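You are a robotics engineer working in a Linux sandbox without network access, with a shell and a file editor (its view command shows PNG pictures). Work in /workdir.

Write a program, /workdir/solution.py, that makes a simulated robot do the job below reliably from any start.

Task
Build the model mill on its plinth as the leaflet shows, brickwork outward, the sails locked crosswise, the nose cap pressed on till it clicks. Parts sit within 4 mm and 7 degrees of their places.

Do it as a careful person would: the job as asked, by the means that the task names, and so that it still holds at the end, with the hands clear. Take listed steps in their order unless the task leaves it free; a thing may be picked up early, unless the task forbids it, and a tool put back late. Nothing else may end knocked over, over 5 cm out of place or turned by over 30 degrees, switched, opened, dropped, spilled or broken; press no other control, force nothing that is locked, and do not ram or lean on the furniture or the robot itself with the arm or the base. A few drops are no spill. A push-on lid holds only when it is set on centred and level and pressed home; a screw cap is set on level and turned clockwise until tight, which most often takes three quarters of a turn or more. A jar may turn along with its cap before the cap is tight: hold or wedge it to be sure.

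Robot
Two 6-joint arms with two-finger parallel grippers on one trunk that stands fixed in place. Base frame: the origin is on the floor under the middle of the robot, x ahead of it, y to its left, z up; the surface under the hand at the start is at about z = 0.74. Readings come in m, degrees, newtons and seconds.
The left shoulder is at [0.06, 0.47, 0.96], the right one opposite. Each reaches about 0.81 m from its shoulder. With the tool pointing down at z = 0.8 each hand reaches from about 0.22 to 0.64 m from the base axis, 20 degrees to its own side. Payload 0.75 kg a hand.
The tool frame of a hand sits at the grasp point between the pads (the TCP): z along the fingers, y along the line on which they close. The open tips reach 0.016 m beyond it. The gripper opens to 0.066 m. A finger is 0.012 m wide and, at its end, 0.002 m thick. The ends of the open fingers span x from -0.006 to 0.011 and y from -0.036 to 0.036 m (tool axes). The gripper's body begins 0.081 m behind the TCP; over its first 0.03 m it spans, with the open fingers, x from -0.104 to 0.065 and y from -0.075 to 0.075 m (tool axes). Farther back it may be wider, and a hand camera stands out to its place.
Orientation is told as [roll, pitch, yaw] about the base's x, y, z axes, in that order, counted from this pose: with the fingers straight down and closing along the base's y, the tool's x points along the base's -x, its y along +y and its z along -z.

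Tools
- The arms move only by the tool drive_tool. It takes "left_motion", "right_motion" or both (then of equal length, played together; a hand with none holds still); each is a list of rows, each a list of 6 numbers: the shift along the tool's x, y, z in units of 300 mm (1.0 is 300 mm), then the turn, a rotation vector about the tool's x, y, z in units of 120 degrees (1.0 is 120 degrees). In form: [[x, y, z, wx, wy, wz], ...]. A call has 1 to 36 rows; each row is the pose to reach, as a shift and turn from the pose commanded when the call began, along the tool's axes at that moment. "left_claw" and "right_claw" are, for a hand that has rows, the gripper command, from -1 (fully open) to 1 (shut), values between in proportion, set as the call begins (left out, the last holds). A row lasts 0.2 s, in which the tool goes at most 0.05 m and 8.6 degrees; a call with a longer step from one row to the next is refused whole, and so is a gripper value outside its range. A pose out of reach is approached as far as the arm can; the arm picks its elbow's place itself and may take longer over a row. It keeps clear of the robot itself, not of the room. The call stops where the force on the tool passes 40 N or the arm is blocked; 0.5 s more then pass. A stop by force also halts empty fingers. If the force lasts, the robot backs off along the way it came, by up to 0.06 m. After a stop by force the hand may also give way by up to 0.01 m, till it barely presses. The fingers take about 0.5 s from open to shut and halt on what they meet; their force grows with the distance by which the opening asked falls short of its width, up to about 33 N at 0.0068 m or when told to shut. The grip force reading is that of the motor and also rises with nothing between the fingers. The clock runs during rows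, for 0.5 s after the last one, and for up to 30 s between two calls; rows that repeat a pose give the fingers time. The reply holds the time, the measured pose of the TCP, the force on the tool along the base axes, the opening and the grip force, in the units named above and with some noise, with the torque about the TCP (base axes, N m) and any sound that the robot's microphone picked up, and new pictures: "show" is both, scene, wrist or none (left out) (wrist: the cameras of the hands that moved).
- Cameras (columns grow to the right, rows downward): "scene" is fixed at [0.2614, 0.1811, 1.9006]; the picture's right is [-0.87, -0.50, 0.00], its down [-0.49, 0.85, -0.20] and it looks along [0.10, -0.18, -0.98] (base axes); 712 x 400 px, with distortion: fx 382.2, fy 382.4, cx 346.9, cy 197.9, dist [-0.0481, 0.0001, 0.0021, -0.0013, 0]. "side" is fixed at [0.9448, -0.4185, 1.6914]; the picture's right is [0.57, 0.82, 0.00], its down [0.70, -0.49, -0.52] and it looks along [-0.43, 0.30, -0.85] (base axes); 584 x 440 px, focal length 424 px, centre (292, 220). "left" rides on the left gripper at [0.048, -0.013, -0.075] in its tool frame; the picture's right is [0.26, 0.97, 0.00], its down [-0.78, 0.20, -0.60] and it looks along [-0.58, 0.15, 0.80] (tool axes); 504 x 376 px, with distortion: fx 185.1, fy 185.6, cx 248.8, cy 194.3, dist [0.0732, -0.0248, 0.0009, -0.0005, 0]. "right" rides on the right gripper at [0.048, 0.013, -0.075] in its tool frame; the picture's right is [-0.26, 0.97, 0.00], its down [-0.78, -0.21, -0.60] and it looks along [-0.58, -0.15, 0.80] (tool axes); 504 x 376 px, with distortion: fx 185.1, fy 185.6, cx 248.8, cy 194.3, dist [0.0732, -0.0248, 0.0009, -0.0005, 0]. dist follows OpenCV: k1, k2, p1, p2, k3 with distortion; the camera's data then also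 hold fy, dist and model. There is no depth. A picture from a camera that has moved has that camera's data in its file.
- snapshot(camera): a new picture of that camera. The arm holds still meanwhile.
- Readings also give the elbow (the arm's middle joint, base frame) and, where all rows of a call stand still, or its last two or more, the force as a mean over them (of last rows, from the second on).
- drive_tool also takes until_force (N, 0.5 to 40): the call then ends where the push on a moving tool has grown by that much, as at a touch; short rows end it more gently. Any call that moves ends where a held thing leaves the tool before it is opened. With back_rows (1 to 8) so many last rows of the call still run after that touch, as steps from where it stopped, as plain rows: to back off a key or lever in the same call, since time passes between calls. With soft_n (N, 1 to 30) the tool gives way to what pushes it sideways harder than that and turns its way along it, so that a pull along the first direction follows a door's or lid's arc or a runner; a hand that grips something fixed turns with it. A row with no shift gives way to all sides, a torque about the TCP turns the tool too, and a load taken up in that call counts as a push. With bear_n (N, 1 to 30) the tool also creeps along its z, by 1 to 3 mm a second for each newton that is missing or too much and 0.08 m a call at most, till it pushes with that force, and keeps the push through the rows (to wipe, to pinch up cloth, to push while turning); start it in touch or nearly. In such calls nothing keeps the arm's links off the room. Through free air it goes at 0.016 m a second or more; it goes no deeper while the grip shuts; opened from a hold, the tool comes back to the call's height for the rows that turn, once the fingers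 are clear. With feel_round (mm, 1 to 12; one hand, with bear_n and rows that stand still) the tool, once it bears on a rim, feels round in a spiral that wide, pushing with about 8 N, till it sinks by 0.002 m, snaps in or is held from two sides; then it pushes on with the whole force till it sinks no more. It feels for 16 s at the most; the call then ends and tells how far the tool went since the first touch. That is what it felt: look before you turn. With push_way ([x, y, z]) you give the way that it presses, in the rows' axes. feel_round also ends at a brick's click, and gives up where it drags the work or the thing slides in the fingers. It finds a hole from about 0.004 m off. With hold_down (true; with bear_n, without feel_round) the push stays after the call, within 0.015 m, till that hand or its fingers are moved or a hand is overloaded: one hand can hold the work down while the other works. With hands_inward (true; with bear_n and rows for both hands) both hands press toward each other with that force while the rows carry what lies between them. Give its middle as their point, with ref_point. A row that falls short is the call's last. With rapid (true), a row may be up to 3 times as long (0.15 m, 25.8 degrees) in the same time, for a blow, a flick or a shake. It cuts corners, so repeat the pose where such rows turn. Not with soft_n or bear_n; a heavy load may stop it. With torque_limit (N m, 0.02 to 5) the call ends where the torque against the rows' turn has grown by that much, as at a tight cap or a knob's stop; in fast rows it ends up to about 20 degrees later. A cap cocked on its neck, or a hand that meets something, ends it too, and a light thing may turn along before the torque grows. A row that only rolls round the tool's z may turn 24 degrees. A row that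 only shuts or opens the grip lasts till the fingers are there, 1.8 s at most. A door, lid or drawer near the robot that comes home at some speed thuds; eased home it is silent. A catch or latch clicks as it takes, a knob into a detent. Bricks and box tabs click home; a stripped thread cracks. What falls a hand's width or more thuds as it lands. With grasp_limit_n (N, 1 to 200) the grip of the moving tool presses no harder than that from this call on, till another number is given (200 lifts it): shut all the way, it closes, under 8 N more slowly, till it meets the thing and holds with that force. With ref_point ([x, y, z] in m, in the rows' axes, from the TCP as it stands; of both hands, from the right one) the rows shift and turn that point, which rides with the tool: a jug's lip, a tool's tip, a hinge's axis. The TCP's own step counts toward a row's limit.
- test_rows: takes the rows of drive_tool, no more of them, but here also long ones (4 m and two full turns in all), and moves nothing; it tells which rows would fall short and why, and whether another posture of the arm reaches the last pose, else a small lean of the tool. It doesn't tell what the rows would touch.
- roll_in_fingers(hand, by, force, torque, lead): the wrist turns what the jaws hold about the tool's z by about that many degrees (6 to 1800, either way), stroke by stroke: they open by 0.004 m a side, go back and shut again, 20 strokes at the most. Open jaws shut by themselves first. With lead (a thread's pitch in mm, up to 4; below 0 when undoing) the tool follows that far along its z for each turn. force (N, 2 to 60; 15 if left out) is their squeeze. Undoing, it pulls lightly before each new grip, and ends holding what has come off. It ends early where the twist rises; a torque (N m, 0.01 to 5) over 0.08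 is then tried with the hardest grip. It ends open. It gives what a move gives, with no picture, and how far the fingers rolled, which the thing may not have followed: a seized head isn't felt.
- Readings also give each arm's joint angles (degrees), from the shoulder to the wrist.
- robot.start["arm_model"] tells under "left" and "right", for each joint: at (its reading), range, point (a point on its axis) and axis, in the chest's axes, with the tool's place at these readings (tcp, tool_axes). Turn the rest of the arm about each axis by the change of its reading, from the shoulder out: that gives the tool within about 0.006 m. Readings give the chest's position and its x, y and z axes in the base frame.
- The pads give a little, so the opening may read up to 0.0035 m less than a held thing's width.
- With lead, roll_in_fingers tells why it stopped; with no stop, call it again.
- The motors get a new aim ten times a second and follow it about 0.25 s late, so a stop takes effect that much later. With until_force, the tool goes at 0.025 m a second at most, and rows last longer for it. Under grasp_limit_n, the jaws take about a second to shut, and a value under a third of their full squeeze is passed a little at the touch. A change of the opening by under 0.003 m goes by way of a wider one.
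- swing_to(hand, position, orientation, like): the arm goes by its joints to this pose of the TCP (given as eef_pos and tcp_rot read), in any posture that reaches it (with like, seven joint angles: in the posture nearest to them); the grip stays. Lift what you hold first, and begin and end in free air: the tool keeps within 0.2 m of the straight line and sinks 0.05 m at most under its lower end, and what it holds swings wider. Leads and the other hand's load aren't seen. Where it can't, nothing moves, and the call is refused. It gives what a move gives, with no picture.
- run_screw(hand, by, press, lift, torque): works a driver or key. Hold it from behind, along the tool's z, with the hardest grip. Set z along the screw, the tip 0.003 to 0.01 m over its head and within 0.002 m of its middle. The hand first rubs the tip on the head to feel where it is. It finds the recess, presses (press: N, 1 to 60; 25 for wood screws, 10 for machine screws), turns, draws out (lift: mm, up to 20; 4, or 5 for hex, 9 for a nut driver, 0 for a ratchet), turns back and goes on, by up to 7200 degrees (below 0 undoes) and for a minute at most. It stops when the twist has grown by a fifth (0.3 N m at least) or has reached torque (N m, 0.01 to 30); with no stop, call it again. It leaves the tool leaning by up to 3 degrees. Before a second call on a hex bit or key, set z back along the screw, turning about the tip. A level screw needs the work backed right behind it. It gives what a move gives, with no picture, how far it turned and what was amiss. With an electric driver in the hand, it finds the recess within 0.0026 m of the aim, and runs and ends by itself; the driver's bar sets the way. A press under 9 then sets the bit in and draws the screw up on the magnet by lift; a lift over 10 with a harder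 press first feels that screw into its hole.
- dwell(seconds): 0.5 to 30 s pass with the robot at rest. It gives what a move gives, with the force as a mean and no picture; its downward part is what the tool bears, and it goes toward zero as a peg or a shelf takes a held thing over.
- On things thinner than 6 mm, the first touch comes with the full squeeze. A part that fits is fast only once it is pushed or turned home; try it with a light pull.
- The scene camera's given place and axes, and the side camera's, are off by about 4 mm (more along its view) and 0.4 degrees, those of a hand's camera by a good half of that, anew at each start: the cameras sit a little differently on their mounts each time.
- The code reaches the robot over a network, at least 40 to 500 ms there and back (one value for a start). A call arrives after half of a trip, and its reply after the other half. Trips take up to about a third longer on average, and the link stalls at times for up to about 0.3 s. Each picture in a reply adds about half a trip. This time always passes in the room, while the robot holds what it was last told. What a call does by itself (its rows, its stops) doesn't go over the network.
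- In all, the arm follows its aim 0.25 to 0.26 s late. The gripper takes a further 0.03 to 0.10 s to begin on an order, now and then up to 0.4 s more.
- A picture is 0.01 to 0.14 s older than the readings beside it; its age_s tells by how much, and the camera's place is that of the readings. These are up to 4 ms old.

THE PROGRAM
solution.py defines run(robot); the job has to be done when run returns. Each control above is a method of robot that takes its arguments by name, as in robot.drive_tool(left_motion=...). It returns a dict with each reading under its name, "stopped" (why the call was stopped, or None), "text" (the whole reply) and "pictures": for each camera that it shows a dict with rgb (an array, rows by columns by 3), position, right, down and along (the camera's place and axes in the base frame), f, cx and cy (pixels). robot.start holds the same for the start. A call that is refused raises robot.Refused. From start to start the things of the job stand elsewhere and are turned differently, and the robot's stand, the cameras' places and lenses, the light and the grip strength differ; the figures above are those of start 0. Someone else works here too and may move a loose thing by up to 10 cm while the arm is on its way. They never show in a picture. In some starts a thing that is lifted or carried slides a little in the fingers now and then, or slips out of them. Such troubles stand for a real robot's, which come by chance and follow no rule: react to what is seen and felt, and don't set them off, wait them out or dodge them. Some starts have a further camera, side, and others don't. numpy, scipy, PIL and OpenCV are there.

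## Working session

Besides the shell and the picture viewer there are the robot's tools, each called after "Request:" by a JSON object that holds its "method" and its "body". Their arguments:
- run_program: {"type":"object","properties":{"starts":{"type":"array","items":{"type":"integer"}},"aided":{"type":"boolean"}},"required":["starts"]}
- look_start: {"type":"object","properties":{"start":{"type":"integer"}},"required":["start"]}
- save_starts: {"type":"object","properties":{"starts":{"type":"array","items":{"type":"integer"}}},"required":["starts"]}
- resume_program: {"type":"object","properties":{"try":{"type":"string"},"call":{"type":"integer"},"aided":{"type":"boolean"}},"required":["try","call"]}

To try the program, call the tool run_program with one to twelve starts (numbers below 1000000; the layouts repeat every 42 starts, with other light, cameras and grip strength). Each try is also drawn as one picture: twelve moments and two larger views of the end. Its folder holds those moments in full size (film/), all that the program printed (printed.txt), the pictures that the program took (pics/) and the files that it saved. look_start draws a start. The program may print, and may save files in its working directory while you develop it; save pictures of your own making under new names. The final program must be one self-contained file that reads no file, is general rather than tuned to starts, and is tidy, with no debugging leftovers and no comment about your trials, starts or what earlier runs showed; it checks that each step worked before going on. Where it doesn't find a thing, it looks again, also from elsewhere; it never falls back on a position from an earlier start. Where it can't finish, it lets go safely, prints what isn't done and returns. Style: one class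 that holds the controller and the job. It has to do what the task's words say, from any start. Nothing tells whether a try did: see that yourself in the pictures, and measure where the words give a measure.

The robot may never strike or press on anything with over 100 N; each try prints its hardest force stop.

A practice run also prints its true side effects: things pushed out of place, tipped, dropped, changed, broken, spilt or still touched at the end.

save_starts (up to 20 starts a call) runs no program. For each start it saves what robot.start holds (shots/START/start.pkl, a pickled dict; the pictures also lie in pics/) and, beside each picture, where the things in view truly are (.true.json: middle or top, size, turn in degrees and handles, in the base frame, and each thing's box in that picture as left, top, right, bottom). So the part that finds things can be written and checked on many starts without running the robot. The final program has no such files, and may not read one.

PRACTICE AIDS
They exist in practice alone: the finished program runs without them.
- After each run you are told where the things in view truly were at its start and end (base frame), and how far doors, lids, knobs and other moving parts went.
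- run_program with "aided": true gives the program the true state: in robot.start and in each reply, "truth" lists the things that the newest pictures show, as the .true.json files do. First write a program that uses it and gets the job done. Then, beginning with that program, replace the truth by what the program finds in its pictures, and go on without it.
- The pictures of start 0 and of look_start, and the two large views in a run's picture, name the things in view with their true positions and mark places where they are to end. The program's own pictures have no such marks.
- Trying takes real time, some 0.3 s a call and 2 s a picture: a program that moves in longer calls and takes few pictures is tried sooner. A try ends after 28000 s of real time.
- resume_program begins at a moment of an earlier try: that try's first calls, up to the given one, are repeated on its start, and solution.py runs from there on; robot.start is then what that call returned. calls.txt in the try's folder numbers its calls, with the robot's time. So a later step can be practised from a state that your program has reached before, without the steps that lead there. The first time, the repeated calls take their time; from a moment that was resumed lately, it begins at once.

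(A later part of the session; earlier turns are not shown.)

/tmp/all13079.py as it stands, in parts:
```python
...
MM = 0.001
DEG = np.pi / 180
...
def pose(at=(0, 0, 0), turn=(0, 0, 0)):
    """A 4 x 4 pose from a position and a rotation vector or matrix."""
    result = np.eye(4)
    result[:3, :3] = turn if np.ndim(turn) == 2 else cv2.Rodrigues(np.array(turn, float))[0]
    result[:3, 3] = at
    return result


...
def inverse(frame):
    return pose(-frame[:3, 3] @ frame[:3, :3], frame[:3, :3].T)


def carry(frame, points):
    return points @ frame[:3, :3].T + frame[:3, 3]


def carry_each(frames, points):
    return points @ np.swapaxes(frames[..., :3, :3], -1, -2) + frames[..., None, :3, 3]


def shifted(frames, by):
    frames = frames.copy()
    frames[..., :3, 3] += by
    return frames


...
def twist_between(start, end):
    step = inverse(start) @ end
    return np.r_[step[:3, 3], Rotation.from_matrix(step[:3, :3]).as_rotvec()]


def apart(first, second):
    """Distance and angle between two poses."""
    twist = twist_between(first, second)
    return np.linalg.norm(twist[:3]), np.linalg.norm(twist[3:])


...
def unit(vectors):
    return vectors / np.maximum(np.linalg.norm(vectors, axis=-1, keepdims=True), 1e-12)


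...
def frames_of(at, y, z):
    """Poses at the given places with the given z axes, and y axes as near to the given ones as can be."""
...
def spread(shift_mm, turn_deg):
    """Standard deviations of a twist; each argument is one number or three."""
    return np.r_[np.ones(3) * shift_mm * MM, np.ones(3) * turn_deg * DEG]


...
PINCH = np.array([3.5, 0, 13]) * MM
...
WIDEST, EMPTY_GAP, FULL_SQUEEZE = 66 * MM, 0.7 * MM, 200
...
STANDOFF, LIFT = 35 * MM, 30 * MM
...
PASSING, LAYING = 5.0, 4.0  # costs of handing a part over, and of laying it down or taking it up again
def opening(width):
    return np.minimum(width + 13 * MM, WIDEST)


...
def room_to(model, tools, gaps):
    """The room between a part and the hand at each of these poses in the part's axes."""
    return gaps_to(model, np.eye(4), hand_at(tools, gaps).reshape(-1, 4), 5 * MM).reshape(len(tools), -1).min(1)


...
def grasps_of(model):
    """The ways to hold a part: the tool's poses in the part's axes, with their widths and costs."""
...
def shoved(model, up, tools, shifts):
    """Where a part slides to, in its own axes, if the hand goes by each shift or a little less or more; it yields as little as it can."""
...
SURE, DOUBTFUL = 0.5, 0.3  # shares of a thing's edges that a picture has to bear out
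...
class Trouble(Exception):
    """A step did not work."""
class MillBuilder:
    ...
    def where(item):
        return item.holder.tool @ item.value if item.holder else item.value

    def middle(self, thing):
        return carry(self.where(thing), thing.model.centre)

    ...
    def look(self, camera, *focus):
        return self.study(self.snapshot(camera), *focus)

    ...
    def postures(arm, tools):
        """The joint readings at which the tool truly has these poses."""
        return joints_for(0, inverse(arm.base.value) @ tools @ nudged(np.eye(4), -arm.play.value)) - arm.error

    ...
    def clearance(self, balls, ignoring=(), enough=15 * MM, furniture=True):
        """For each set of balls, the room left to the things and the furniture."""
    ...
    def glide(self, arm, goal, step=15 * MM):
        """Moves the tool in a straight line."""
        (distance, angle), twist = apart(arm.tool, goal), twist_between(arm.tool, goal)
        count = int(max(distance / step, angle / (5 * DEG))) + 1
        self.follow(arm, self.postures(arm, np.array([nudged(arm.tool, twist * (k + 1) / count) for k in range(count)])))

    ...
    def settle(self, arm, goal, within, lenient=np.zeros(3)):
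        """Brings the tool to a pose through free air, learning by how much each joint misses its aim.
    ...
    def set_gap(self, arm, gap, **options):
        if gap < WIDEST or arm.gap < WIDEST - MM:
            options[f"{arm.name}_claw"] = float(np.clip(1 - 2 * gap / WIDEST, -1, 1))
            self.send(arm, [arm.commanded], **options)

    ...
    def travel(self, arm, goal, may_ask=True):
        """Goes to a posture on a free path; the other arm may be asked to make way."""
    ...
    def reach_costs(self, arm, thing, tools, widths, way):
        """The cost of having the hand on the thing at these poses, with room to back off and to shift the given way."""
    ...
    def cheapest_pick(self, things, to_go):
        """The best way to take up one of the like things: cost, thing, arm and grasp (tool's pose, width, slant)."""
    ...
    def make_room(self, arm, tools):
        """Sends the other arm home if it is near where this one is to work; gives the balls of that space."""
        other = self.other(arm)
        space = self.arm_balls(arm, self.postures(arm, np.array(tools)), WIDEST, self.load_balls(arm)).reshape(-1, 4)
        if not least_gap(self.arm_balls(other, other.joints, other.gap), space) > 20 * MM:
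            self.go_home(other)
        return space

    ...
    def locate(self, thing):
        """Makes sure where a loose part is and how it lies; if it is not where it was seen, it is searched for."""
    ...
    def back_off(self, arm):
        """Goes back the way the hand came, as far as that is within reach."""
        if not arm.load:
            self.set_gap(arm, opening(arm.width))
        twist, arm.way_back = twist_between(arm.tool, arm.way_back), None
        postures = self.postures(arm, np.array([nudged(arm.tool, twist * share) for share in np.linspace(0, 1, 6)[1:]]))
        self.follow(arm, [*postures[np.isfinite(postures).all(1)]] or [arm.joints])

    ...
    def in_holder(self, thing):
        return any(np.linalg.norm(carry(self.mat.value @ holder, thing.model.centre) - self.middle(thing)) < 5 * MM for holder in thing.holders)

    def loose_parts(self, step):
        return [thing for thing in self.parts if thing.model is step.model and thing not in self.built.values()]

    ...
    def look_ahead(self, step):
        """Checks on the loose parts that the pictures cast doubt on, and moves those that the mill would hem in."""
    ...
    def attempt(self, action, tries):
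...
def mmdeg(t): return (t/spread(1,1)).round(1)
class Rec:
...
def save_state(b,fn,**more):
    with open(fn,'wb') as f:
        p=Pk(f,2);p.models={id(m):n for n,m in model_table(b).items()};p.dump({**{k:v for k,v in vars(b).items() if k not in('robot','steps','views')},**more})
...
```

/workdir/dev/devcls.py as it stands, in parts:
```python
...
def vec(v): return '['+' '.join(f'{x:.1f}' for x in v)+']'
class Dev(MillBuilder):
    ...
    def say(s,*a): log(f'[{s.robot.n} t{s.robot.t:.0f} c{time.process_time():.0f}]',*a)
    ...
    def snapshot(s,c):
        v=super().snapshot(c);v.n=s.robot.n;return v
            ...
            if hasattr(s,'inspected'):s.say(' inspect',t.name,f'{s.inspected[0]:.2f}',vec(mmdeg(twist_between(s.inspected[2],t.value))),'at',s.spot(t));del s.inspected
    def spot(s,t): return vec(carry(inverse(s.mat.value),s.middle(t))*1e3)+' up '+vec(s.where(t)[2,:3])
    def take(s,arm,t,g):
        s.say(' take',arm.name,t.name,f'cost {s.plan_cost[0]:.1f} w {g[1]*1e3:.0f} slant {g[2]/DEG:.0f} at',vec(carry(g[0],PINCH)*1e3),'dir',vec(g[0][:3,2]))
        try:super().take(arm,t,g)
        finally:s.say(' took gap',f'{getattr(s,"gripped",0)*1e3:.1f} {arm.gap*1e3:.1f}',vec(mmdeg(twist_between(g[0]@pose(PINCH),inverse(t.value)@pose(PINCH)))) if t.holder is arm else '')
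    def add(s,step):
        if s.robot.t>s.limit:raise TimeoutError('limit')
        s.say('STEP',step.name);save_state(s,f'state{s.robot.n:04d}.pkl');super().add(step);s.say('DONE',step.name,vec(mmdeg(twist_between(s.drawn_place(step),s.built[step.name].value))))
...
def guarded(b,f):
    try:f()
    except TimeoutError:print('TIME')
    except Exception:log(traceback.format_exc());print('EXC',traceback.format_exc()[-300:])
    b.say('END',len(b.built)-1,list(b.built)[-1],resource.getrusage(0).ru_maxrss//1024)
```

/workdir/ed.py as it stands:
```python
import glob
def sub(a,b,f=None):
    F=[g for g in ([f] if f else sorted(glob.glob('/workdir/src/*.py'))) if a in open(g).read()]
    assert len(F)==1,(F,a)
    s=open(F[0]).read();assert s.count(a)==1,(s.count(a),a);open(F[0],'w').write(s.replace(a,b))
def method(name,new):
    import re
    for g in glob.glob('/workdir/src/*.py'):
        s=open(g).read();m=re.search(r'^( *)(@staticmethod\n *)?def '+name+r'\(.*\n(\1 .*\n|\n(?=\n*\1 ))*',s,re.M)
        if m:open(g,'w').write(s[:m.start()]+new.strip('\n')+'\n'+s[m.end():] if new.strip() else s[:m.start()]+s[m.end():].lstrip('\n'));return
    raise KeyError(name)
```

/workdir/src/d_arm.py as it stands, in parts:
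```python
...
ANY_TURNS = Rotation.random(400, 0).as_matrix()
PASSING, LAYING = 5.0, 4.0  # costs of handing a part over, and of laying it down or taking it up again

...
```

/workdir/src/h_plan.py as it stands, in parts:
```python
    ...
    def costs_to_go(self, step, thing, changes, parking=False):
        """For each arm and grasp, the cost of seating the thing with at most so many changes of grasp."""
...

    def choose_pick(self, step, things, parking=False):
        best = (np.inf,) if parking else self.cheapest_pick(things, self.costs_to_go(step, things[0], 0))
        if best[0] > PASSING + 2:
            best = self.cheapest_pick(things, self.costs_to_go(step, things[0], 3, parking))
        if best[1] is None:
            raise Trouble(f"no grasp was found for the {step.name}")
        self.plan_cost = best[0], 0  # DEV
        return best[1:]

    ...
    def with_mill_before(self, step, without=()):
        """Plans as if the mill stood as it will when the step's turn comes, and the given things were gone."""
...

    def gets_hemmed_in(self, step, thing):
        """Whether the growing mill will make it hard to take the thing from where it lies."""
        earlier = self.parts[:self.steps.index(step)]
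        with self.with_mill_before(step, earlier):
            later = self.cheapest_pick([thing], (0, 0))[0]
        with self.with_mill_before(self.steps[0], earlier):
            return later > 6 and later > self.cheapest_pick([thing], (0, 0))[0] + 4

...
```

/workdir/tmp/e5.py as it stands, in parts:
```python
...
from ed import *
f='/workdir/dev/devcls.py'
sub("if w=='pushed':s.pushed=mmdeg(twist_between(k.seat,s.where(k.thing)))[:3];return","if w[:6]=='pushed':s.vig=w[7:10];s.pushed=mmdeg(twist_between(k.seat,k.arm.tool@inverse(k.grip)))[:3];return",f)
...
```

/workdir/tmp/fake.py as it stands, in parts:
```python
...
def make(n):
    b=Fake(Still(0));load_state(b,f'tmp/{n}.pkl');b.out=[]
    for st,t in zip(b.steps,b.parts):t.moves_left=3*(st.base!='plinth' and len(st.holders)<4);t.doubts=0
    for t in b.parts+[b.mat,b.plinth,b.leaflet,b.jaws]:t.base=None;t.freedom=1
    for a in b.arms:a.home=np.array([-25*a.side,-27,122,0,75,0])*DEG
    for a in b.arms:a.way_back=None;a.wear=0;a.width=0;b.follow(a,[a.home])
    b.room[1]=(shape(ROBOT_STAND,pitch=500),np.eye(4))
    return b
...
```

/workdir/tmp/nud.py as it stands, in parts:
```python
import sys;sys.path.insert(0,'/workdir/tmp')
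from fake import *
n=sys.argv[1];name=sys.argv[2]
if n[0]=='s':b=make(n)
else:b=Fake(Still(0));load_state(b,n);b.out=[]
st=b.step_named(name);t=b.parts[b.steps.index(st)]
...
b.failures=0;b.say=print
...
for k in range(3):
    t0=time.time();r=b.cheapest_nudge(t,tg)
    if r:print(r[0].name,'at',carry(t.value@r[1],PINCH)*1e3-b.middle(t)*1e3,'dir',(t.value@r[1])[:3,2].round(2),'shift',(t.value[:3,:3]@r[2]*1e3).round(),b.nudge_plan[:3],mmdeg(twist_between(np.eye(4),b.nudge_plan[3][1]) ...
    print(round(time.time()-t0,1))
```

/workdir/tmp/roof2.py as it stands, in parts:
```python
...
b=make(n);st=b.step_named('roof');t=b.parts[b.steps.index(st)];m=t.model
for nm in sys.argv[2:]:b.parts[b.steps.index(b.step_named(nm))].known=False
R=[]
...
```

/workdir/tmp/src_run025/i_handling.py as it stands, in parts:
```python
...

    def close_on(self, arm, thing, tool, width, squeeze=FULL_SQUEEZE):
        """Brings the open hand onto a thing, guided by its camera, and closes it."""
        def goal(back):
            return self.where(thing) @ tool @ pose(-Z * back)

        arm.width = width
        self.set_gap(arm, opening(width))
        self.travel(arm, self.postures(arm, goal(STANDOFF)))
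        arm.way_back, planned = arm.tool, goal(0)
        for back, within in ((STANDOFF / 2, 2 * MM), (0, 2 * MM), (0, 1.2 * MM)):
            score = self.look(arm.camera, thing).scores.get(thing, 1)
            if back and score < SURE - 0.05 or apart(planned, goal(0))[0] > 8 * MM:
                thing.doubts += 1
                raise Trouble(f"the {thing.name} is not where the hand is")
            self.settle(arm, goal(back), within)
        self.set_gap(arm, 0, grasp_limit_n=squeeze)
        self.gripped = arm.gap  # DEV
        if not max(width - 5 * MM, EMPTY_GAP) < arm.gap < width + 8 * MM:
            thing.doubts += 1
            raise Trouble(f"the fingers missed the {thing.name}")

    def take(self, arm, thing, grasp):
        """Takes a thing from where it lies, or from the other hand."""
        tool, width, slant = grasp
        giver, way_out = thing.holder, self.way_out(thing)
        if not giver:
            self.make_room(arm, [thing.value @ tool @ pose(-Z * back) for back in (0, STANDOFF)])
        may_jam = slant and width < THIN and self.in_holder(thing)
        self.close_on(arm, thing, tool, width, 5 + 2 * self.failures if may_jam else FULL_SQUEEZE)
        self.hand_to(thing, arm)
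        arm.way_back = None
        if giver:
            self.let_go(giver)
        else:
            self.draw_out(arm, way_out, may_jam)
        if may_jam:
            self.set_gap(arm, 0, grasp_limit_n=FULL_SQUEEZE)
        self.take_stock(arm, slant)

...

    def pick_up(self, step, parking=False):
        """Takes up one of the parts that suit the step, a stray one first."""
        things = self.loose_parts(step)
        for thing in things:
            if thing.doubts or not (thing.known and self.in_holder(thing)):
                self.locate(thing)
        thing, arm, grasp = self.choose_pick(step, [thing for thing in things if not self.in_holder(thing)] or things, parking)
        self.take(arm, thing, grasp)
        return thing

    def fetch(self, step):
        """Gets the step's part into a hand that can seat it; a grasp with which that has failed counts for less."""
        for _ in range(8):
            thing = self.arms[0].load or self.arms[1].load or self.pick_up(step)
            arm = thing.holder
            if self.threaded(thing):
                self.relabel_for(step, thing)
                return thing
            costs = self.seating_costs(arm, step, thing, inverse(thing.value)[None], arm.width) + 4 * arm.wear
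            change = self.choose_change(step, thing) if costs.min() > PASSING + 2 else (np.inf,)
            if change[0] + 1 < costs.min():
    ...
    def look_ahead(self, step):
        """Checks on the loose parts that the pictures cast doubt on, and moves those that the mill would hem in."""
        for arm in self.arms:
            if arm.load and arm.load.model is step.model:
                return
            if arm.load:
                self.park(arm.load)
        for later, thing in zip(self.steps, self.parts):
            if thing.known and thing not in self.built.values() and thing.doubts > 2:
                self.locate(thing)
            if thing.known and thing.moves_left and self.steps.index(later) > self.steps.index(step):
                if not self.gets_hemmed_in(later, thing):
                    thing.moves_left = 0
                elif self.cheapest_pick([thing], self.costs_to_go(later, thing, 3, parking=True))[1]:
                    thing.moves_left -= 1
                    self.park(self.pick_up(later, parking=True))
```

```bash
cd /workdir && sed -i 's/sys.argv\[2:\]/sys.argv[2:-1]/' tmp/roof2.py; (python3 tmp/roof2.py sv37 fantail "(5,7,9)"> tmp/o1 2>&1 & python3 tmp/roof2.py sv37 fantail "(11,13,16)" > tmp/o2 2>&1; wait); head -14 tmp/o1; echo; head -14 tmp/o2; grep -h "took gap" -B12 runs/026_*/log.txt runs/022_*/log.txt | grep -E "take |took" | awk '/ take /{l=$0;next} l!~/slant 0/{print substr(l,index(l,"take"),60), substr($0,index($0,"gap"))}' | sort | awk '{$1="";print}' | head -50
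```

```text
4.9 left [28 21 16] [ 14.  -22.9   2. ] w 48.2 room 3.8 [ 0.63 -0.31 -0.71] [ 4.9 26.   inf  inf]
6.3 left [28.  22.  13.5] [ 10.  -22.9   4. ] w 49.3 room 3.4 [ 0.66 -0.29 -0.69] [6.3 inf inf inf]
25.8 left [25 21 16] [ 11.  -22.9   2. ] w 48.2 room 3.8 [ 0.67 -0.31 -0.68] [25.8 27.   inf  inf]
26.6 left [28 21 16] [ 10.  -22.9   2. ] w 49.5 room 3.3 [ 0.64 -0.36 -0.68] [26.6 28.5 45.6  inf]
29.3 left [28.  22.  13.5] [ 14.  -22.9   0. ] w 48.9 room 4.0 [ 0.64 -0.3  -0.71] [29.3  inf  inf  inf]
33.7 left [28 21 16] [ 18.  -22.9   2. ] w 47.2 room 4.3 [ 0.66 -0.27 -0.7 ] [33.7  inf  inf  inf]
44.9 left [28.  22.  13.5] [ 10.  -22.9   0. ] w 50.2 room 3.5 [ 0.61 -0.34 -0.71] [44.9 45.5  inf  inf]
47.7 left [25 21 16] [  7.  -22.9   2. ] w 49.5 room 3.3 [ 0.64 -0.36 -0.68] [47.7 49.2  inf  inf]
49.7 left [20 21 16] [  6.  -22.9   2. ] w 48.2 room 3.8 [ 0.67 -0.31 -0.68] [49.7  inf  inf  inf]

39.9 left [28.  22.  13.5] [  6.  -22.9   4. ] w 50.9 room 2.9 [ 0.64 -0.34 -0.7 ] [39.9  inf  inf  inf]
49.0 left [28 21 16] [  6.  -22.9   2. ] w 51.1 room 2.6 [ 0.58 -0.4  -0.71] [49.  49.1  inf  inf]
 left door wall cost 4.6 w 6 slant -9 at [-20.9 -0.1 40. gap 7.0 4.8 [-1.1 -0.3 0.3 8.4 0.2 -0.1]
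 left door wall cost 5.4 w 6 slant 9 at [0.3 -0.1 40.7] gap 6.7 5.1 [-1.8 0.4 -0.1 -8.6 -0.8 -0.8]
 left door wall cost 5.6 w 6 slant -9 at [-20.9 -0.1 40. gap 5.5 4.9 [-0.3 -4.1 -0.1 0.3 -0.0 -0.6]
 left door wall cost 8.0 w 6 slant 9 at [0.3 -0.1 40.7] gap 6.5 5.7 [-0.7 0.8 0.8 -8.9 -1.4 -0.6]
 left door wall cost 8.1 w 6 slant -9 at [-20.7 -0.1 40. gap 6.3 4.6 [0.1 -0.2 -0.7 8.8 0.5 -0.1]
 left doorstep cost 1.6 w 32 slant 9 at [6.2 0.4 4.9] di gap 31.3 31.3 [0.1 0.3 0.1 -7.7 0.4 1.1]
 left doorstep cost 1.8 w 32 slant -9 at [6.2 0.4 4.9] d gap 31.3 31.3 [0.2 -1.4 2.3 12.5 -1.2 -0.0]
 left doorstep cost 13.1 w 28 slant -9 at [0.3 2.1 2.9] gap 27.1 27.1 [-1.0 -0.7 0.6 9.8 -3.1 -0.8]
 left doorstep cost 2.1 w 32 slant -9 at [6.2 -0.4 4.9] gap 31.5 31.5 [-0.4 -0.2 -0.1 5.3 0.3 -1.7]
 left doorstep cost 2.9 w 32 slant -9 at [6.2 -0.4 4.9] gap 31.0 31.0 [0.5 -0.7 0.8 9.2 -0.1 -2.3]
 left doorstep cost 3.0 w 32 slant -9 at [6.2 0.4 4.9] d gap 31.4 31.4 [1.0 -0.5 1.0 6.5 -2.6 1.8]
 left doorstep cost 3.2 w 32 slant -9 at [6.7 -0.4 5.3] gap 31.2 31.2 [-1.1 -0.6 -0.3 10.9 2.5 0.3]
 left doorstep cost 4.8 w 32 slant 9 at [5.6 0.4 4.6] di gap 31.0 31.0 [-0.3 0.7 2.7 -9.5 0.7 -0.0]
 left doorstep cost 7.2 w 32 slant -9 at [5.2 -0.1 6.6] gap 31.7 31.7 [0.2 -0.4 2.1 4.3 -1.5 -0.9]
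 left fantail cost 16.7 w 37 slant 9 at [-0.5 -1.4 17.5] gap 37.1 36.9 [1.3 0.2 1.9 -1.2 1.4 -0.1]
 left fantail cost 25.1 w 4 slant -27 at [12.0 -0.4 23.4 gap 7.6 2.9 [-4.7 1.0 -1.0 30.0 -0.2 -0.8]
 left left window wall cost 2.8 w 6 slant -9 at [0.2 0.1 gap 6.3 4.8 [-0.4 -0.4 0.9 9.4 0.0 0.0]
 left nose cap cost 6.3 w 18 slant 9 at [-0.3 0.1 9.0] d gap 17.0 17.0 [0.5 -0.1 -0.1 -4.5 -1.3 -1.0]
 left roof cost 1.8 w 46 slant -9 at [-2.7 -0.6 2.7] dir gap 46.4 46.3 [-1.5 -0.7 -0.6 9.0 -0.1 0.1]
 left roof cost 10.1 w 54 slant -9 at [-0.7 -2.1 10.4] d gap 54.9 54.6 [-0.3 -0.6 -0.5 1.6 0.2 0.0]
 left roof cost 13.7 w 54 slant 9 at [-0.7 9.1 12.1] dir gap 54.9 54.8 [0.2 0.4 0.7 -0.5 0.6 0.3]
 left roof cost 14.1 w 54 slant 9 at [-0.7 9.1 12.1] dir gap 54.6 54.6 [-0.9 0.2 0.4 -0.4 -0.1 0.0]
 left roof cost 15.1 w 54 slant 9 at [-0.7 -3.2 11.3] di gap 54.6 54.6 [-0.2 0.2 0.1 -0.2 0.4 -0.2]
 left roof cost 29.1 w 54 slant -18 at [-1.2 10.2 11.8] gap 56.7 54.6 [-2.3 -1.2 -1.7 8.3 -3.4 0.8]
 left roof cost 3.2 w 46 slant -9 at [13.5 -0.6 2.5] dir gap 46.0 45.0 [0.4 -1.3 0.8 4.6 -0.2 -0.1]
 left roof cost 3.2 w 46 slant -9 at [13.5 -0.6 2.5] dir gap 46.7 46.7 [0.8 -0.7 0.3 1.8 0.4 -0.2]
 left roof cost 3.8 w 54 slant 9 at [-0.7 8.4 12.9] dir gap 54.7 54.7 [-0.3 0.4 0.3 -0.2 0.6 0.0]
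 left roof cost 4.6 w 46 slant 9 at [13.7 -0.6 2.3] dir gap 45.9 45.2 [2.0 0.3 -1.2 -3.6 0.8 1.6]
 right dark sail cost 1.2 w 16 slant 9 at [-0.6 0.2 -6.1 gap 15.7 15.7 [-0.2 0.7 1.5 -10.7 -0.2 0.3]
 right dark sail cost 1.3 w 16 slant -9 at [0.6 -0.2 -6. gap 15.3 15.3 [-1.7 -0.2 1.0 8.0 -0.6 1.1]
 right dark sail cost 10.5 w 16 slant -36 at [20.9 2.8 - gap 17.2 17.2 [2.1 0.2 0.2 9.4 -5.6 11.4]
 right dark sail cost 31.1 w 16 slant -18 at [19.0 -0.6 gap 14.9 15.0 [0.2 1.4 -3.0 11.6 -1.4 0.1]
 right dark sail cost 7.1 w 16 slant 27 at [-18.2 -1.6 - gap 17.1 17.1 [1.0 0.2 -0.4 -2.1 0.7 -4.8]
 right doorstep cost 1.7 w 32 slant -9 at [6.2 -0.4 4.9] gap 31.6 31.6 [0.3 0.2 -0.1 3.7 -0.4 -1.4]
 right fantail cost 10.4 w 4 slant 27 at [-11.8 -0.4 23. gap 7.2 3.1 [-0.8 0.5 0.2 -27.0 -0.0 0.1]
 right fantail cost 11.6 w 40 slant 18 at [1.2 -5.8 20.2 gap 37.7 36.8 [-0.6 -0.3 0.3 1.1 1.0 -3.8]
 right fantail cost 14.7 w 4 slant 27 at [-11.8 -0.4 23. gap 7.3 0.2
 right fantail cost 2.7 w 4 slant 9 at [-3.8 -0.0 29.8] gap 4.5 3.6 [-0.3 0.2 -0.5 -8.9 -0.1 0.7]
 right fantail cost 2.7 w 4 slant 9 at [-3.8 -0.0 29.8] gap 4.7 3.0 [-1.1 0.0 -0.4 -9.0 0.6 0.7]
 right fantail cost 3.5 w 4 slant 9 at [-3.8 -0.0 29.8] gap 4.4 2.6 [-1.3 0.0 0.6 -9.1 0.4 0.9]
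 right head cost 1.4 w 40 slant -9 at [2.2 0.5 14.8] dir gap 40.2 40.2 [0.5 -0.2 0.6 3.3 0.1 0.1]
 right head cost 1.4 w 40 slant -9 at [2.2 0.5 14.8] dir gap 40.5 40.1 [-0.3 -0.1 -0.2 2.8 -0.3 0.3]
 right head cost 1.5 w 40 slant -9 at [2.2 0.5 14.8] dir gap 40.5 40.5 [-0.2 -0.1 -0.5 2.5 0.3 0.3]
 right head cost 1.6 w 40 slant -9 at [2.2 0.5 14.8] dir gap 40.4 40.1 [-0.2 -0.1 -0.5 2.7 -0.2 0.5]
 right head cost 1.7 w 40 slant -9 at [2.2 0.5 14.8] dir gap 39.7 39.7 [-0.4 -0.3 0.5 4.7 -0.4 0.4]
 right head cost 2.0 w 40 slant -9 at [2.2 0.5 14.8] dir gap 40.1 40.0 [0.6 -0.1 -0.3 3.2 -0.1 -0.1]
 right head cost 2.1 w 40 slant -9 at [2.2 0.5 14.8] dir gap 39.6 39.6 [1.0 -0.4 1.1 5.9 -0.1 0.4]
 right head cost 2.6 w 40 slant -9 at [2.2 0.5 14.8] dir gap 39.5 39.5 [-0.4 -0.3 0.3 5.2 -0.2 0.5]
 right head cost 3.1 w 40 slant -9 at [2.7 0.5 15.5] dir gap 39.9 39.9 [-0.3 0.0 1.4 3.1 -0.4 -0.2]
 right head cost 3.1 w 40 slant -9 at [2.7 0.5 15.5] dir gap 40.2 39.9 [0.4 0.8 -0.6 1.9 -0.9 -0.3]
```

```bash
cd /workdir && python3 - <<'E'
from ed import *
method('possible_nudges','''
    def possible_nudges(self, arm, thing):
        """Level pushes with the fingertips: their costs, and the tool's poses and shifts in the part's axes.
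        They are drawn by chance, in each round near those of the last that the arm can make."""
        model, frame = thing.model, thing.value
        tools = frames_of(model.centre, Y, (unit(self.middle(thing) - arm.shoulder) - 0.7 * Z) @ frame[:3, :3])[None] @ pose(-PINCH)
        for scatters, length in [((0.6, 9, 0.3), 0), ((0.4, 0.1, 0.05), 0.6), ((0.3, 0.1, 0.05), 1), ((0.15, 0.1, 0.05), 1)]:
            *noise, ways = self.random.normal(size=(4, 10000, 3)) * np.reshape([*scatters, 1], (4, 1, 1))
            _, across, along, at = self.random.choice(tools, 10000)[:, :3].transpose(2, 0, 1)
            tools = frames_of(at + noise[0] * model.radius, across + noise[1], along + noise[2])
            shifts = unit(np.cross(frame[2, :3], ways))
            if length:
                before, after = (room_to(model, shifted(tools, shifts * way), opening(0)) for way in (0, 10 * MM))
                tools, shifts = (rows[(before > 2.5 * MM) & (after < -MM)] for rows in (tools, shifts))
            shifts = shifts * self.random.uniform(15, 60, (len(shifts), 1)) * MM * length
            costs = self.reach_costs(arm, thing, frame @ tools, 0, shifts @ frame[:3, :3].T)
            costs, tools, shifts = (rows[costs < 12][:200] for rows in (costs, tools, shifts))
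            self.say("  round", len(costs))  # DEV
            if not len(costs):
                break
        return costs, tools, shifts
''')
E
(python3 tmp/nud.py sv37 roof fantail > tmp/o1 2>&1 & (python3 tmp/nud.py runs/026_start163/state0139.pkl roof; python3 tmp/nud.py runs/026_start162/state0846.pkl roof) > tmp/o2 2>&1; wait); cat tmp/o1 tmp/o2 | tr '\n' ' ' | sed 's/  round//g; s/pick/\npick/g; s/left at/\nleft at/g; s/right at/\nright at/g'
```

```text
pick inf  200  3  5  29   nudges left 29  44  0   nudges right 0 3.8  200  2  16  41   nudges left 41  54  0   nudges right 0 3.9  200  2  11  52   nudges left 52  51  2  3  4   nudges right 4   <module> 12 if r:print(r[0].name,'at',carry(t.value@r[1],PINCH)*1e3-b.middle(t)*1e3,'dir',(t.value@r[1])[:3,2].round(2),'shift',(t.value[:3,:3]@r[2]*1e3).round(),   twist_between 67 return np.r_[step[:3, 3], Rotation.from_matrix(step[:3, :3]).as_rotvec()] IndexError too many indices for array: array is 1-dimensional, but 2 were indexed 
pick inf  43  0   nudges left 0  13  0   nudges right 0 1.0  43  0   nudges left 0  16  0   nudges right 0 0.9  34  0   nudges left 0  9  0   nudges right 0 1.0 
pick inf  152  11  33  107   nudges left 107  11  0   nudges right 0 24.9  131  14  55  200   nudges left 200  14  0   nudges right 0 41.0  126  9  35  140   nudges left 140  9  0   nudges right 0 30.5 
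```

```bash
cd /workdir && cat > tmp/nud5.py <<'E'
exec(open('tmp/nud.py').read().split('for k in range(3)')[0])
m=t.model;g=grasps_of(m);frame=t.value;c0=carry(frame,m.balance)
if os.environ.get('MAP'):
  for dx,dy in ((0,0),(0,15),(0,-15),(-7,-7),(-7,7),(7,7),(7,-7)):
    o=[]
    for yaw in range(-60,90,10):
        t.value=pose(c0+np.array([dx,dy,0])*MM,Z*yaw*DEG)@pose(-c0)@frame
        o.append(b.cheapest_pick([t],(0,0))[0])
    print(dx,dy,np.round(o))
else:
 for arm in b.arms:
  for _ in range(2):
    costs,tools,shifts=b.possible_nudges(arm,t)
    if len(costs):
      O=shoved(m,frame[2,:3],tools,shifts)
      for k in range(0,len(costs),max(1,len(costs)//12)):print(arm.name,costs[k].round(1),((carry(frame@tools[k],PINCH)-c0)*1e3).round(),(frame[:3,:3]@shifts[k]*1e3).round(),mmdeg(twist_between(np.eye(4),O[k,1]))[[0,1,5]])
E
(python3 tmp/nud5.py sv37 roof fantail > tmp/o1 2>&1 & MAP=1 python3 tmp/nud5.py sv37 roof fantail > tmp/o2 2>&1; wait); grep -v round tmp/o1; cat tmp/o2
```

```text
pick inf
left 5.2 [-37.  22.   8.] [  8. -21.  -0.] [ 2.7 -3.9 21.6]
left 4.8 [-6. 31.  7.] [  5. -24.   0.] [  3.1 -16.6  15.6]
left 4.6 [ 3. 33.  4.] [ -9. -18.   0.] [  0.9 -10.    9.9]
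left 3.1 [-1. 28. 11.] [  4. -15.   0.] [  0.6 -11.    4.9]
left 2.3 [ 8. 30. 12.] [-16. -18.   0.] [ 0.5 -8.  10.5]
left 5.0 [-8. 31.  9.] [ -2. -28.  -0.] [  3.2 -11.4  32.8]
left 4.8 [ 4. 34.  7.] [-12. -23.   0.] [  1.2 -10.2  16.9]
left 3.2 [-0. 32. 13.] [  9. -16.   0.] [-0.2 -6.8 -6.1]
left 3.5 [-3. 31. 11.] [  8. -13.  -0.] [ 0.  -6.2 -1.4]
left 2.1 [-7. 27. 15.] [  4. -16.  -0.] [ 0.5 -4.9 10. ]
left 4.4 [-4. 27. 12.] [ -6. -33.  -0.] [  4.3 -14.6  39.6]
left 4.3 [ 7. 32. 11.] [-27. -47.   0.] [  3.2 -17.   37.4]
left 4.4 [10. 32. 10.] [-25. -39.  -0.] [  2.4 -17.2  29.1]
left 3.7 [ 8. 37.  0.] [ -5. -16.  -0.] [-0.6 -9.5 -7. ]
left 2.5 [ 9. 34.  9.] [ -7. -20.   0.] [ -0.2 -11.4  -0.4]
left 5.6 [-9. 31.  5.] [ 10. -19.  -0.] [  1.1 -12.3   6. ]
left 5.7 [-13.  32.   1.] [ 15. -13.   0.] [ 0.6 -7.9  6.1]
left 3.9 [-9. 24. 13.] [13. -7. -0.] [ 0.1 -3.5  0.7]
left 4.3 [-8. 33.  5.] [ 13. -14.   0.] [ 0.4 -8.8  1.2]
left 4.6 [-12.  33.   2.] [ 14. -13.   0.] [ 0.3 -7.2  3.7]
pick inf
0 0 [inf inf inf inf 66. inf inf inf inf inf 47. 19.  5.  9. 57.]
0 15 [inf inf inf 11. 57. 27. inf inf inf inf inf 21.  4.  6. 10.]
0 -15 [inf 22. inf inf inf inf inf inf inf inf  6.  7. 23. inf inf]
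-7 -7 [inf 40. 52. 57. 27. 46. inf 64. inf inf  8.  9.  5.  9. 62.]
-7 7 [inf inf 46. 20. 20. 54. inf inf inf 66. 21.  6.  4.  8. 24.]
7 7 [inf inf inf inf inf inf inf inf inf inf inf 19.  6.  9. 56.]
7 -7 [inf inf inf inf inf inf inf inf inf inf 40.  7. 23. inf inf]
```

```bash
cd /workdir && python3 - <<'E'
from ed import *
method('cheapest_nudge','''
    def cheapest_nudge(self, thing):
        """The push that brings a part nearest to a pose in which it can be taken, if any helps: arm, tool's pose and shift."""
        model, frame, grasps, middle = thing.model, thing.value, grasps_of(thing.model), self.middle(thing)

        def are_clear(frames):
            return self.clearance(np.insert(carry_each(frames, model.skin), 3, 0, -1), [thing]) > -2.5 * MM

        def taking_cost(goal):
            tools = goal @ model.likenesses[:, None] @ grasps.tools
            return min((self.reach_costs(arm, thing, tools, grasps.widths, Z * LIFT) + grasps.costs).min() for arm in self.arms)

        def remoteness(frames):
            misses = carry_each(frames, model.corners)[..., None, :, :] - carry_each(goals, model.corners)
            return (np.linalg.norm(misses, axis=-1).mean(-1) / MM + goal_costs).min(-1)

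        moves = self.random.normal(0, spread(15 * (X + Y), 50 * Z), (400, 6))
        goals = np.array([pose(middle + move[:3], move[3:]) @ shifted(frame, -middle) for move in moves])
        goal_costs = [taking_cost(goal) if clear else np.inf for goal, clear in zip(goals, are_clear(goals))]
        best = remoteness(frame[None])[0], None
        for arm in self.arms if np.isfinite(best[0]) else ():
            costs, tools, shifts = self.possible_nudges(arm, thing)
            if len(costs):
                outcomes = frame @ shoved(model, frame[2, :3], tools, shifts)
                costs = np.where(are_clear(outcomes).all(1), costs / 3 + remoteness(outcomes).mean(1), np.inf)
                if costs.min() < best[0]:
                    self.nudge_plan = best[0], costs.min(), inverse(frame) @ outcomes[costs.argmin(), 1]  # DEV
                    best = costs.min(), (arm, tools[costs.argmin()], shifts[costs.argmin()])
        return best[1]
''')
sub("[((0.6, 9, 0.3), 0), ((0.4, 0.1, 0.05), 0.6), ((0.3, 0.1, 0.05), 1), ((0.15, 0.1, 0.05), 1)]","[((0.6, 9, 0.3), 0), ((0.4, 0.2, 0.05), 0)] + [((0.25, 0.15, 0.05), share) for share in (0.3, 0.6, 1, 1)]")
s=open('tmp/nud.py').read()
s=s.replace("b.cheapest_nudge(t,tg)","b.cheapest_nudge(t)").replace("b.nudge_plan[:3],mmdeg(twist_between(np.eye(4),b.nudge_plan[3][1]))","b.nudge_plan[:2],mmdeg(twist_between(np.eye(4),b.nudge_plan[2]))")
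open('tmp/nud.py','w').write(s)
E
(python3 tmp/nud.py sv37 roof fantail > tmp/o1 2>&1 & (python3 tmp/nud.py sv36 roof fantail; python3 tmp/nud.py runs/026_start162/state0846.pkl roof) > tmp/o2 2>&1; wait); cat tmp/o1 tmp/o2 | tr '\n' ' ' | sed 's/  round//g; s/pick/\npick/g; s/left at/\nleft at/g; s/right at/\nright at/g'
```

```text
pick inf  200  200  4  23  15  9  65  200  2  12  2  1 
left at [-40.4917  -1.1004  19.5215] dir [ 0.49 -0.46 -0.74] shift [ 15. -10.  -0.] (np.float64(26.491766509865755), np.float64(16.110027729118162)) [ 3.9 -4.2  0.   0.4  0.6 26.7] 20.2  200  200  5  24  9  18  47  200  1  11  3  2 
left at [-10.7973  27.0598  16.5989] dir [ 0.63 -0.32 -0.71] shift [ -9. -29.   0.] (np.float64(25.949895847967255), np.float64(15.522991183422224)) [ 1.6 -6.2  0.1  0.5  0.7 31.5] 19.7  200  200  7  29  12  10  51  200  3  10  1  8 
left at [-14.0748  25.8441  16.197 ] dir [ 0.53 -0.44 -0.72] shift [  3. -22.  -0.] (np.float64(26.273293704670934), np.float64(18.047217086874344)) [ 1.7 -6.8  0.1  0.4  0.6 27.3] 21.6 
pick 18.49500979288498  200  200  36  172  165  200  96  200  2  8  3  1 
left at [  4.1677 -30.9755  22.1926] dir [ 0.51 -0.33 -0.79] shift [32. 48. -0.] (np.float64(14.572102794164175), np.float64(1.928097558501046)) [  9.   -6.4  -3.8  -0.5 -29.9  49.4] 40.7  200  200  27  200  191  200  75  200  1  1  0 
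left at [-6.7904 44.8718  1.0431] dir [ 0.22 -0.28 -0.93] shift [-15. -28.  -0.] (np.float64(12.840458070851309), np.float64(4.14317268125401)) [ -0.4  10.7   6.5  -0.4 -23.   38. ] 42.8  200  200  46  197  173  194  75  200  1  7  0 
left at [-8.9262 35.0862 19.452 ] dir [ 0.44 -0.23 -0.87] shift [-18. -49.   0.] (np.float64(12.144742054270068), np.float64(2.3197613211299566)) [  0.8   8.8   5.3  -0.5 -30.1  49.8] 41.2 
pick inf  125  200  34  153  94  112  10  200  0 
left at [-29.515   15.1546  18.6239] dir [ 0.07 -0.85 -0.53] shift [  4. -24.  -0.] (np.float64(29.30008932414664), np.float64(24.752623719033178)) [-5.2 -0.6 -0.3  0.  -8.9 15.9] 50.3  108  200  35  116  50  67  7  200  0 
left at [-16.4261  42.7116   4.3002] dir [ 0.02 -0.81 -0.59] shift [ -4. -16.   0.] (np.float64(31.05956962443282), np.float64(30.433078792737494)) [-1.8  0.1  0.  -0.   2.6 -4.7] 50.8  125  200  33  150  76  94  14  200  0 
left at [-22.6707  36.5576   5.8187] dir [ 0.18 -0.79 -0.59] shift [15. -5. -0.] (np.float64(34.71806451882616), np.float64(32.796471878044)) [ -5.3   0.7   0.4  -0.    8.7 -15.5] 39.3 
```

```bash
cd /workdir && python3 - <<'E'
from ed import *
method('close_on','''
    def approach(self, arm, thing, tool, width):
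        """Brings the open hand to a pose on a thing, guided by its camera."""
        def goal(back):
            return self.where(thing) @ tool @ pose(-Z * back)

        arm.width = width
        if not thing.holder and thing not in self.built.values():
            self.make_room(arm, [goal(0), goal(STANDOFF)])
        self.set_gap(arm, opening(width))
        self.travel(arm, self.postures(arm, goal(STANDOFF)))
        arm.way_back, planned = arm.tool, goal(0)
        for back, within in ((STANDOFF / 2, 2 * MM), (0, 2 * MM), (0, 1.2 * MM)):
            score = self.look(arm.camera, thing).scores.get(thing, 1)
            if back and score < SURE - 0.05 or apart(planned, goal(0))[0] > 8 * MM:
                thing.doubts += 1
                raise Trouble(f"the {thing.name} is not where the hand is")
            self.settle(arm, goal(back), within)

    def close_on(self, arm, thing, tool, width, squeeze=FULL_SQUEEZE):
        self.approach(arm, thing, tool, width)
        self.set_gap(arm, 0, grasp_limit_n=squeeze)
        self.gripped = arm.gap  # DEV
        if not max(width - 5 * MM, EMPTY_GAP) < arm.gap < width + 8 * MM:
            thing.doubts += 1
            raise Trouble(f"the fingers missed the {thing.name}")

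    def nudge(self, thing, arm, tool, shift):
        """Pushes a part with the fingertips and goes back the same way."""
        self.approach(arm, thing, tool, 0)
        thing.doubts += 1
        self.glide(arm, thing.value @ shifted(tool, shift), 3 * MM)
        self.snapshot(arm.camera)  # DEV
        self.glide(arm, thing.value @ tool)
        self.back_off(arm)
''')
sub('''        if not giver:
            self.make_room(arm, [thing.value @ tool @ pose(-Z * back) for back in (0, STANDOFF)])
''','')
method('pick_up','''
    def pick_up(self, step, parking=False):
        """Takes up one of the parts that suit the step, a stray one first; one that lies badly is nudged beforehand."""
        things = self.loose_parts(step)
        for nudges in itertools.count():
            for thing in things:
                if thing.doubts or not (thing.known and self.in_holder(thing)):
                    self.locate(thing)
            strays = [thing for thing in things if not self.in_holder(thing)]
            cost, thing, arm, grasp = self.choose_pick(step, strays or things, parking)
            lies_badly = cost > AWKWARD and strays and self.middle(strays[0])[2] < self.mat.value[2, 3] + 30 * MM
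            push = lies_badly and nudges < 4 and self.cheapest_nudge(strays[0])
            if not push:
                break
            self.nudge(strays[0], *push)
        if not thing:
            raise Trouble(f"no grasp was found for the {step.name}")
        self.take(arm, thing, grasp)
        return thing
''')
method('choose_pick','''
    def choose_pick(self, step, things, parking=False):
        best = (np.inf,) if parking else self.cheapest_pick(things, self.costs_to_go(step, things[0], 0))
        if best[0] > PASSING + 2:
            best = self.cheapest_pick(things, self.costs_to_go(step, things[0], 3, parking))
        self.plan_cost = best[0], 0  # DEV
        return best
''')
method('gets_hemmed_in','''
    def taking_costs(self, step, thing):
        """The cost of taking the step's part from where it lies, once the earlier parts are out of the way:
        before the mill is begun, and at the part's turn."""
        costs = []
        for stage in (self.steps[0], step):
            with self.with_mill_before(stage, self.parts[:self.steps.index(step)]):
                costs.append(self.cheapest_pick([thing], (0, 0))[0])
        return costs
''')
sub('''                if not self.gets_hemmed_in(later, thing):
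                    thing.moves_left = 0
                elif self.cheapest_pick([thing], self.costs_to_go(later, thing, 3, parking=True))[1]:
''','''                at_first, at_its_turn = self.taking_costs(later, thing)
                if at_its_turn < max(6, at_first + 4):
                    thing.moves_left = 0
                elif np.isinf(at_first) or self.choose_pick(later, [thing], parking=True)[1]:
''')
sub("PASSING, LAYING = ","AWKWARD = 38  # a part that costs more than this to take is rather nudged first\nPASSING, LAYING = ")
s=open('dev/devcls.py').read()
s=s.replace("    def add(s,step):","""    def nudge(s,t,arm,tool,shift):
        s.say(' nudge',arm.name,'at',vec((carry(t.value@tool,PINCH)-s.middle(t))*1e3),'by',vec(t.value[:3,:3]@shift*1e3),vec(s.nudge_plan[:2]),vec(mmdeg(twist_between(np.eye(4),s.nudge_plan[2]))));super().nudge(t,arm,tool,shift)
    def add(s,step):""").replace("+' up '+vec(s.where(t)[2,:3])\n","+' up '+vec(s.where(t)[2,:3])+' az %.0f'%(np.arctan2(*s.where(t)[1::-1,0])/DEG)\n")
open('dev/devcls.py','w').write(s)
E
sed -i '/self.say("  round"/d' src/h_plan.py
cat > dev/exp_roof.py <<'E'
class Roof(Dev):
    def job(s):
        s.attempt(s.survey,3);save_state(s,'state0000.pkl')
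        s.attempt(lambda:s.look_ahead(s.steps[0]),6)
def run(robot):
    b=Roof(Rec(robot));guarded(b,b.job)
E
bash tmp/fk.sh sv36 sv0; python3 mk.py devcls exp_roof
```

```text
sv36 [0.4711 0.0424] fant:r19w40 PARK LAY roof:l18w43 PARK LAY door:l13w28 LAY righrail:r7w4 PASS fant:r12w37 BRACEr 1.9 1.9 20.8 59s
sv0 [ 0.528  -0.0034] fant:r22w40 PARK LAY roof:l13sk9w54 PARK LAY nosecap:r27sk-9w18 PARK LAY leftwall:l10w6 PASS backwall:l6w6 door:l11w28 LAY fronrail:r13w4 PASS leftrail:r7w4 PASS fant:l18w40 darksail:r7sk-27w16 BRACEr 1.9 1.9 20.8 63s
2587 lines
```

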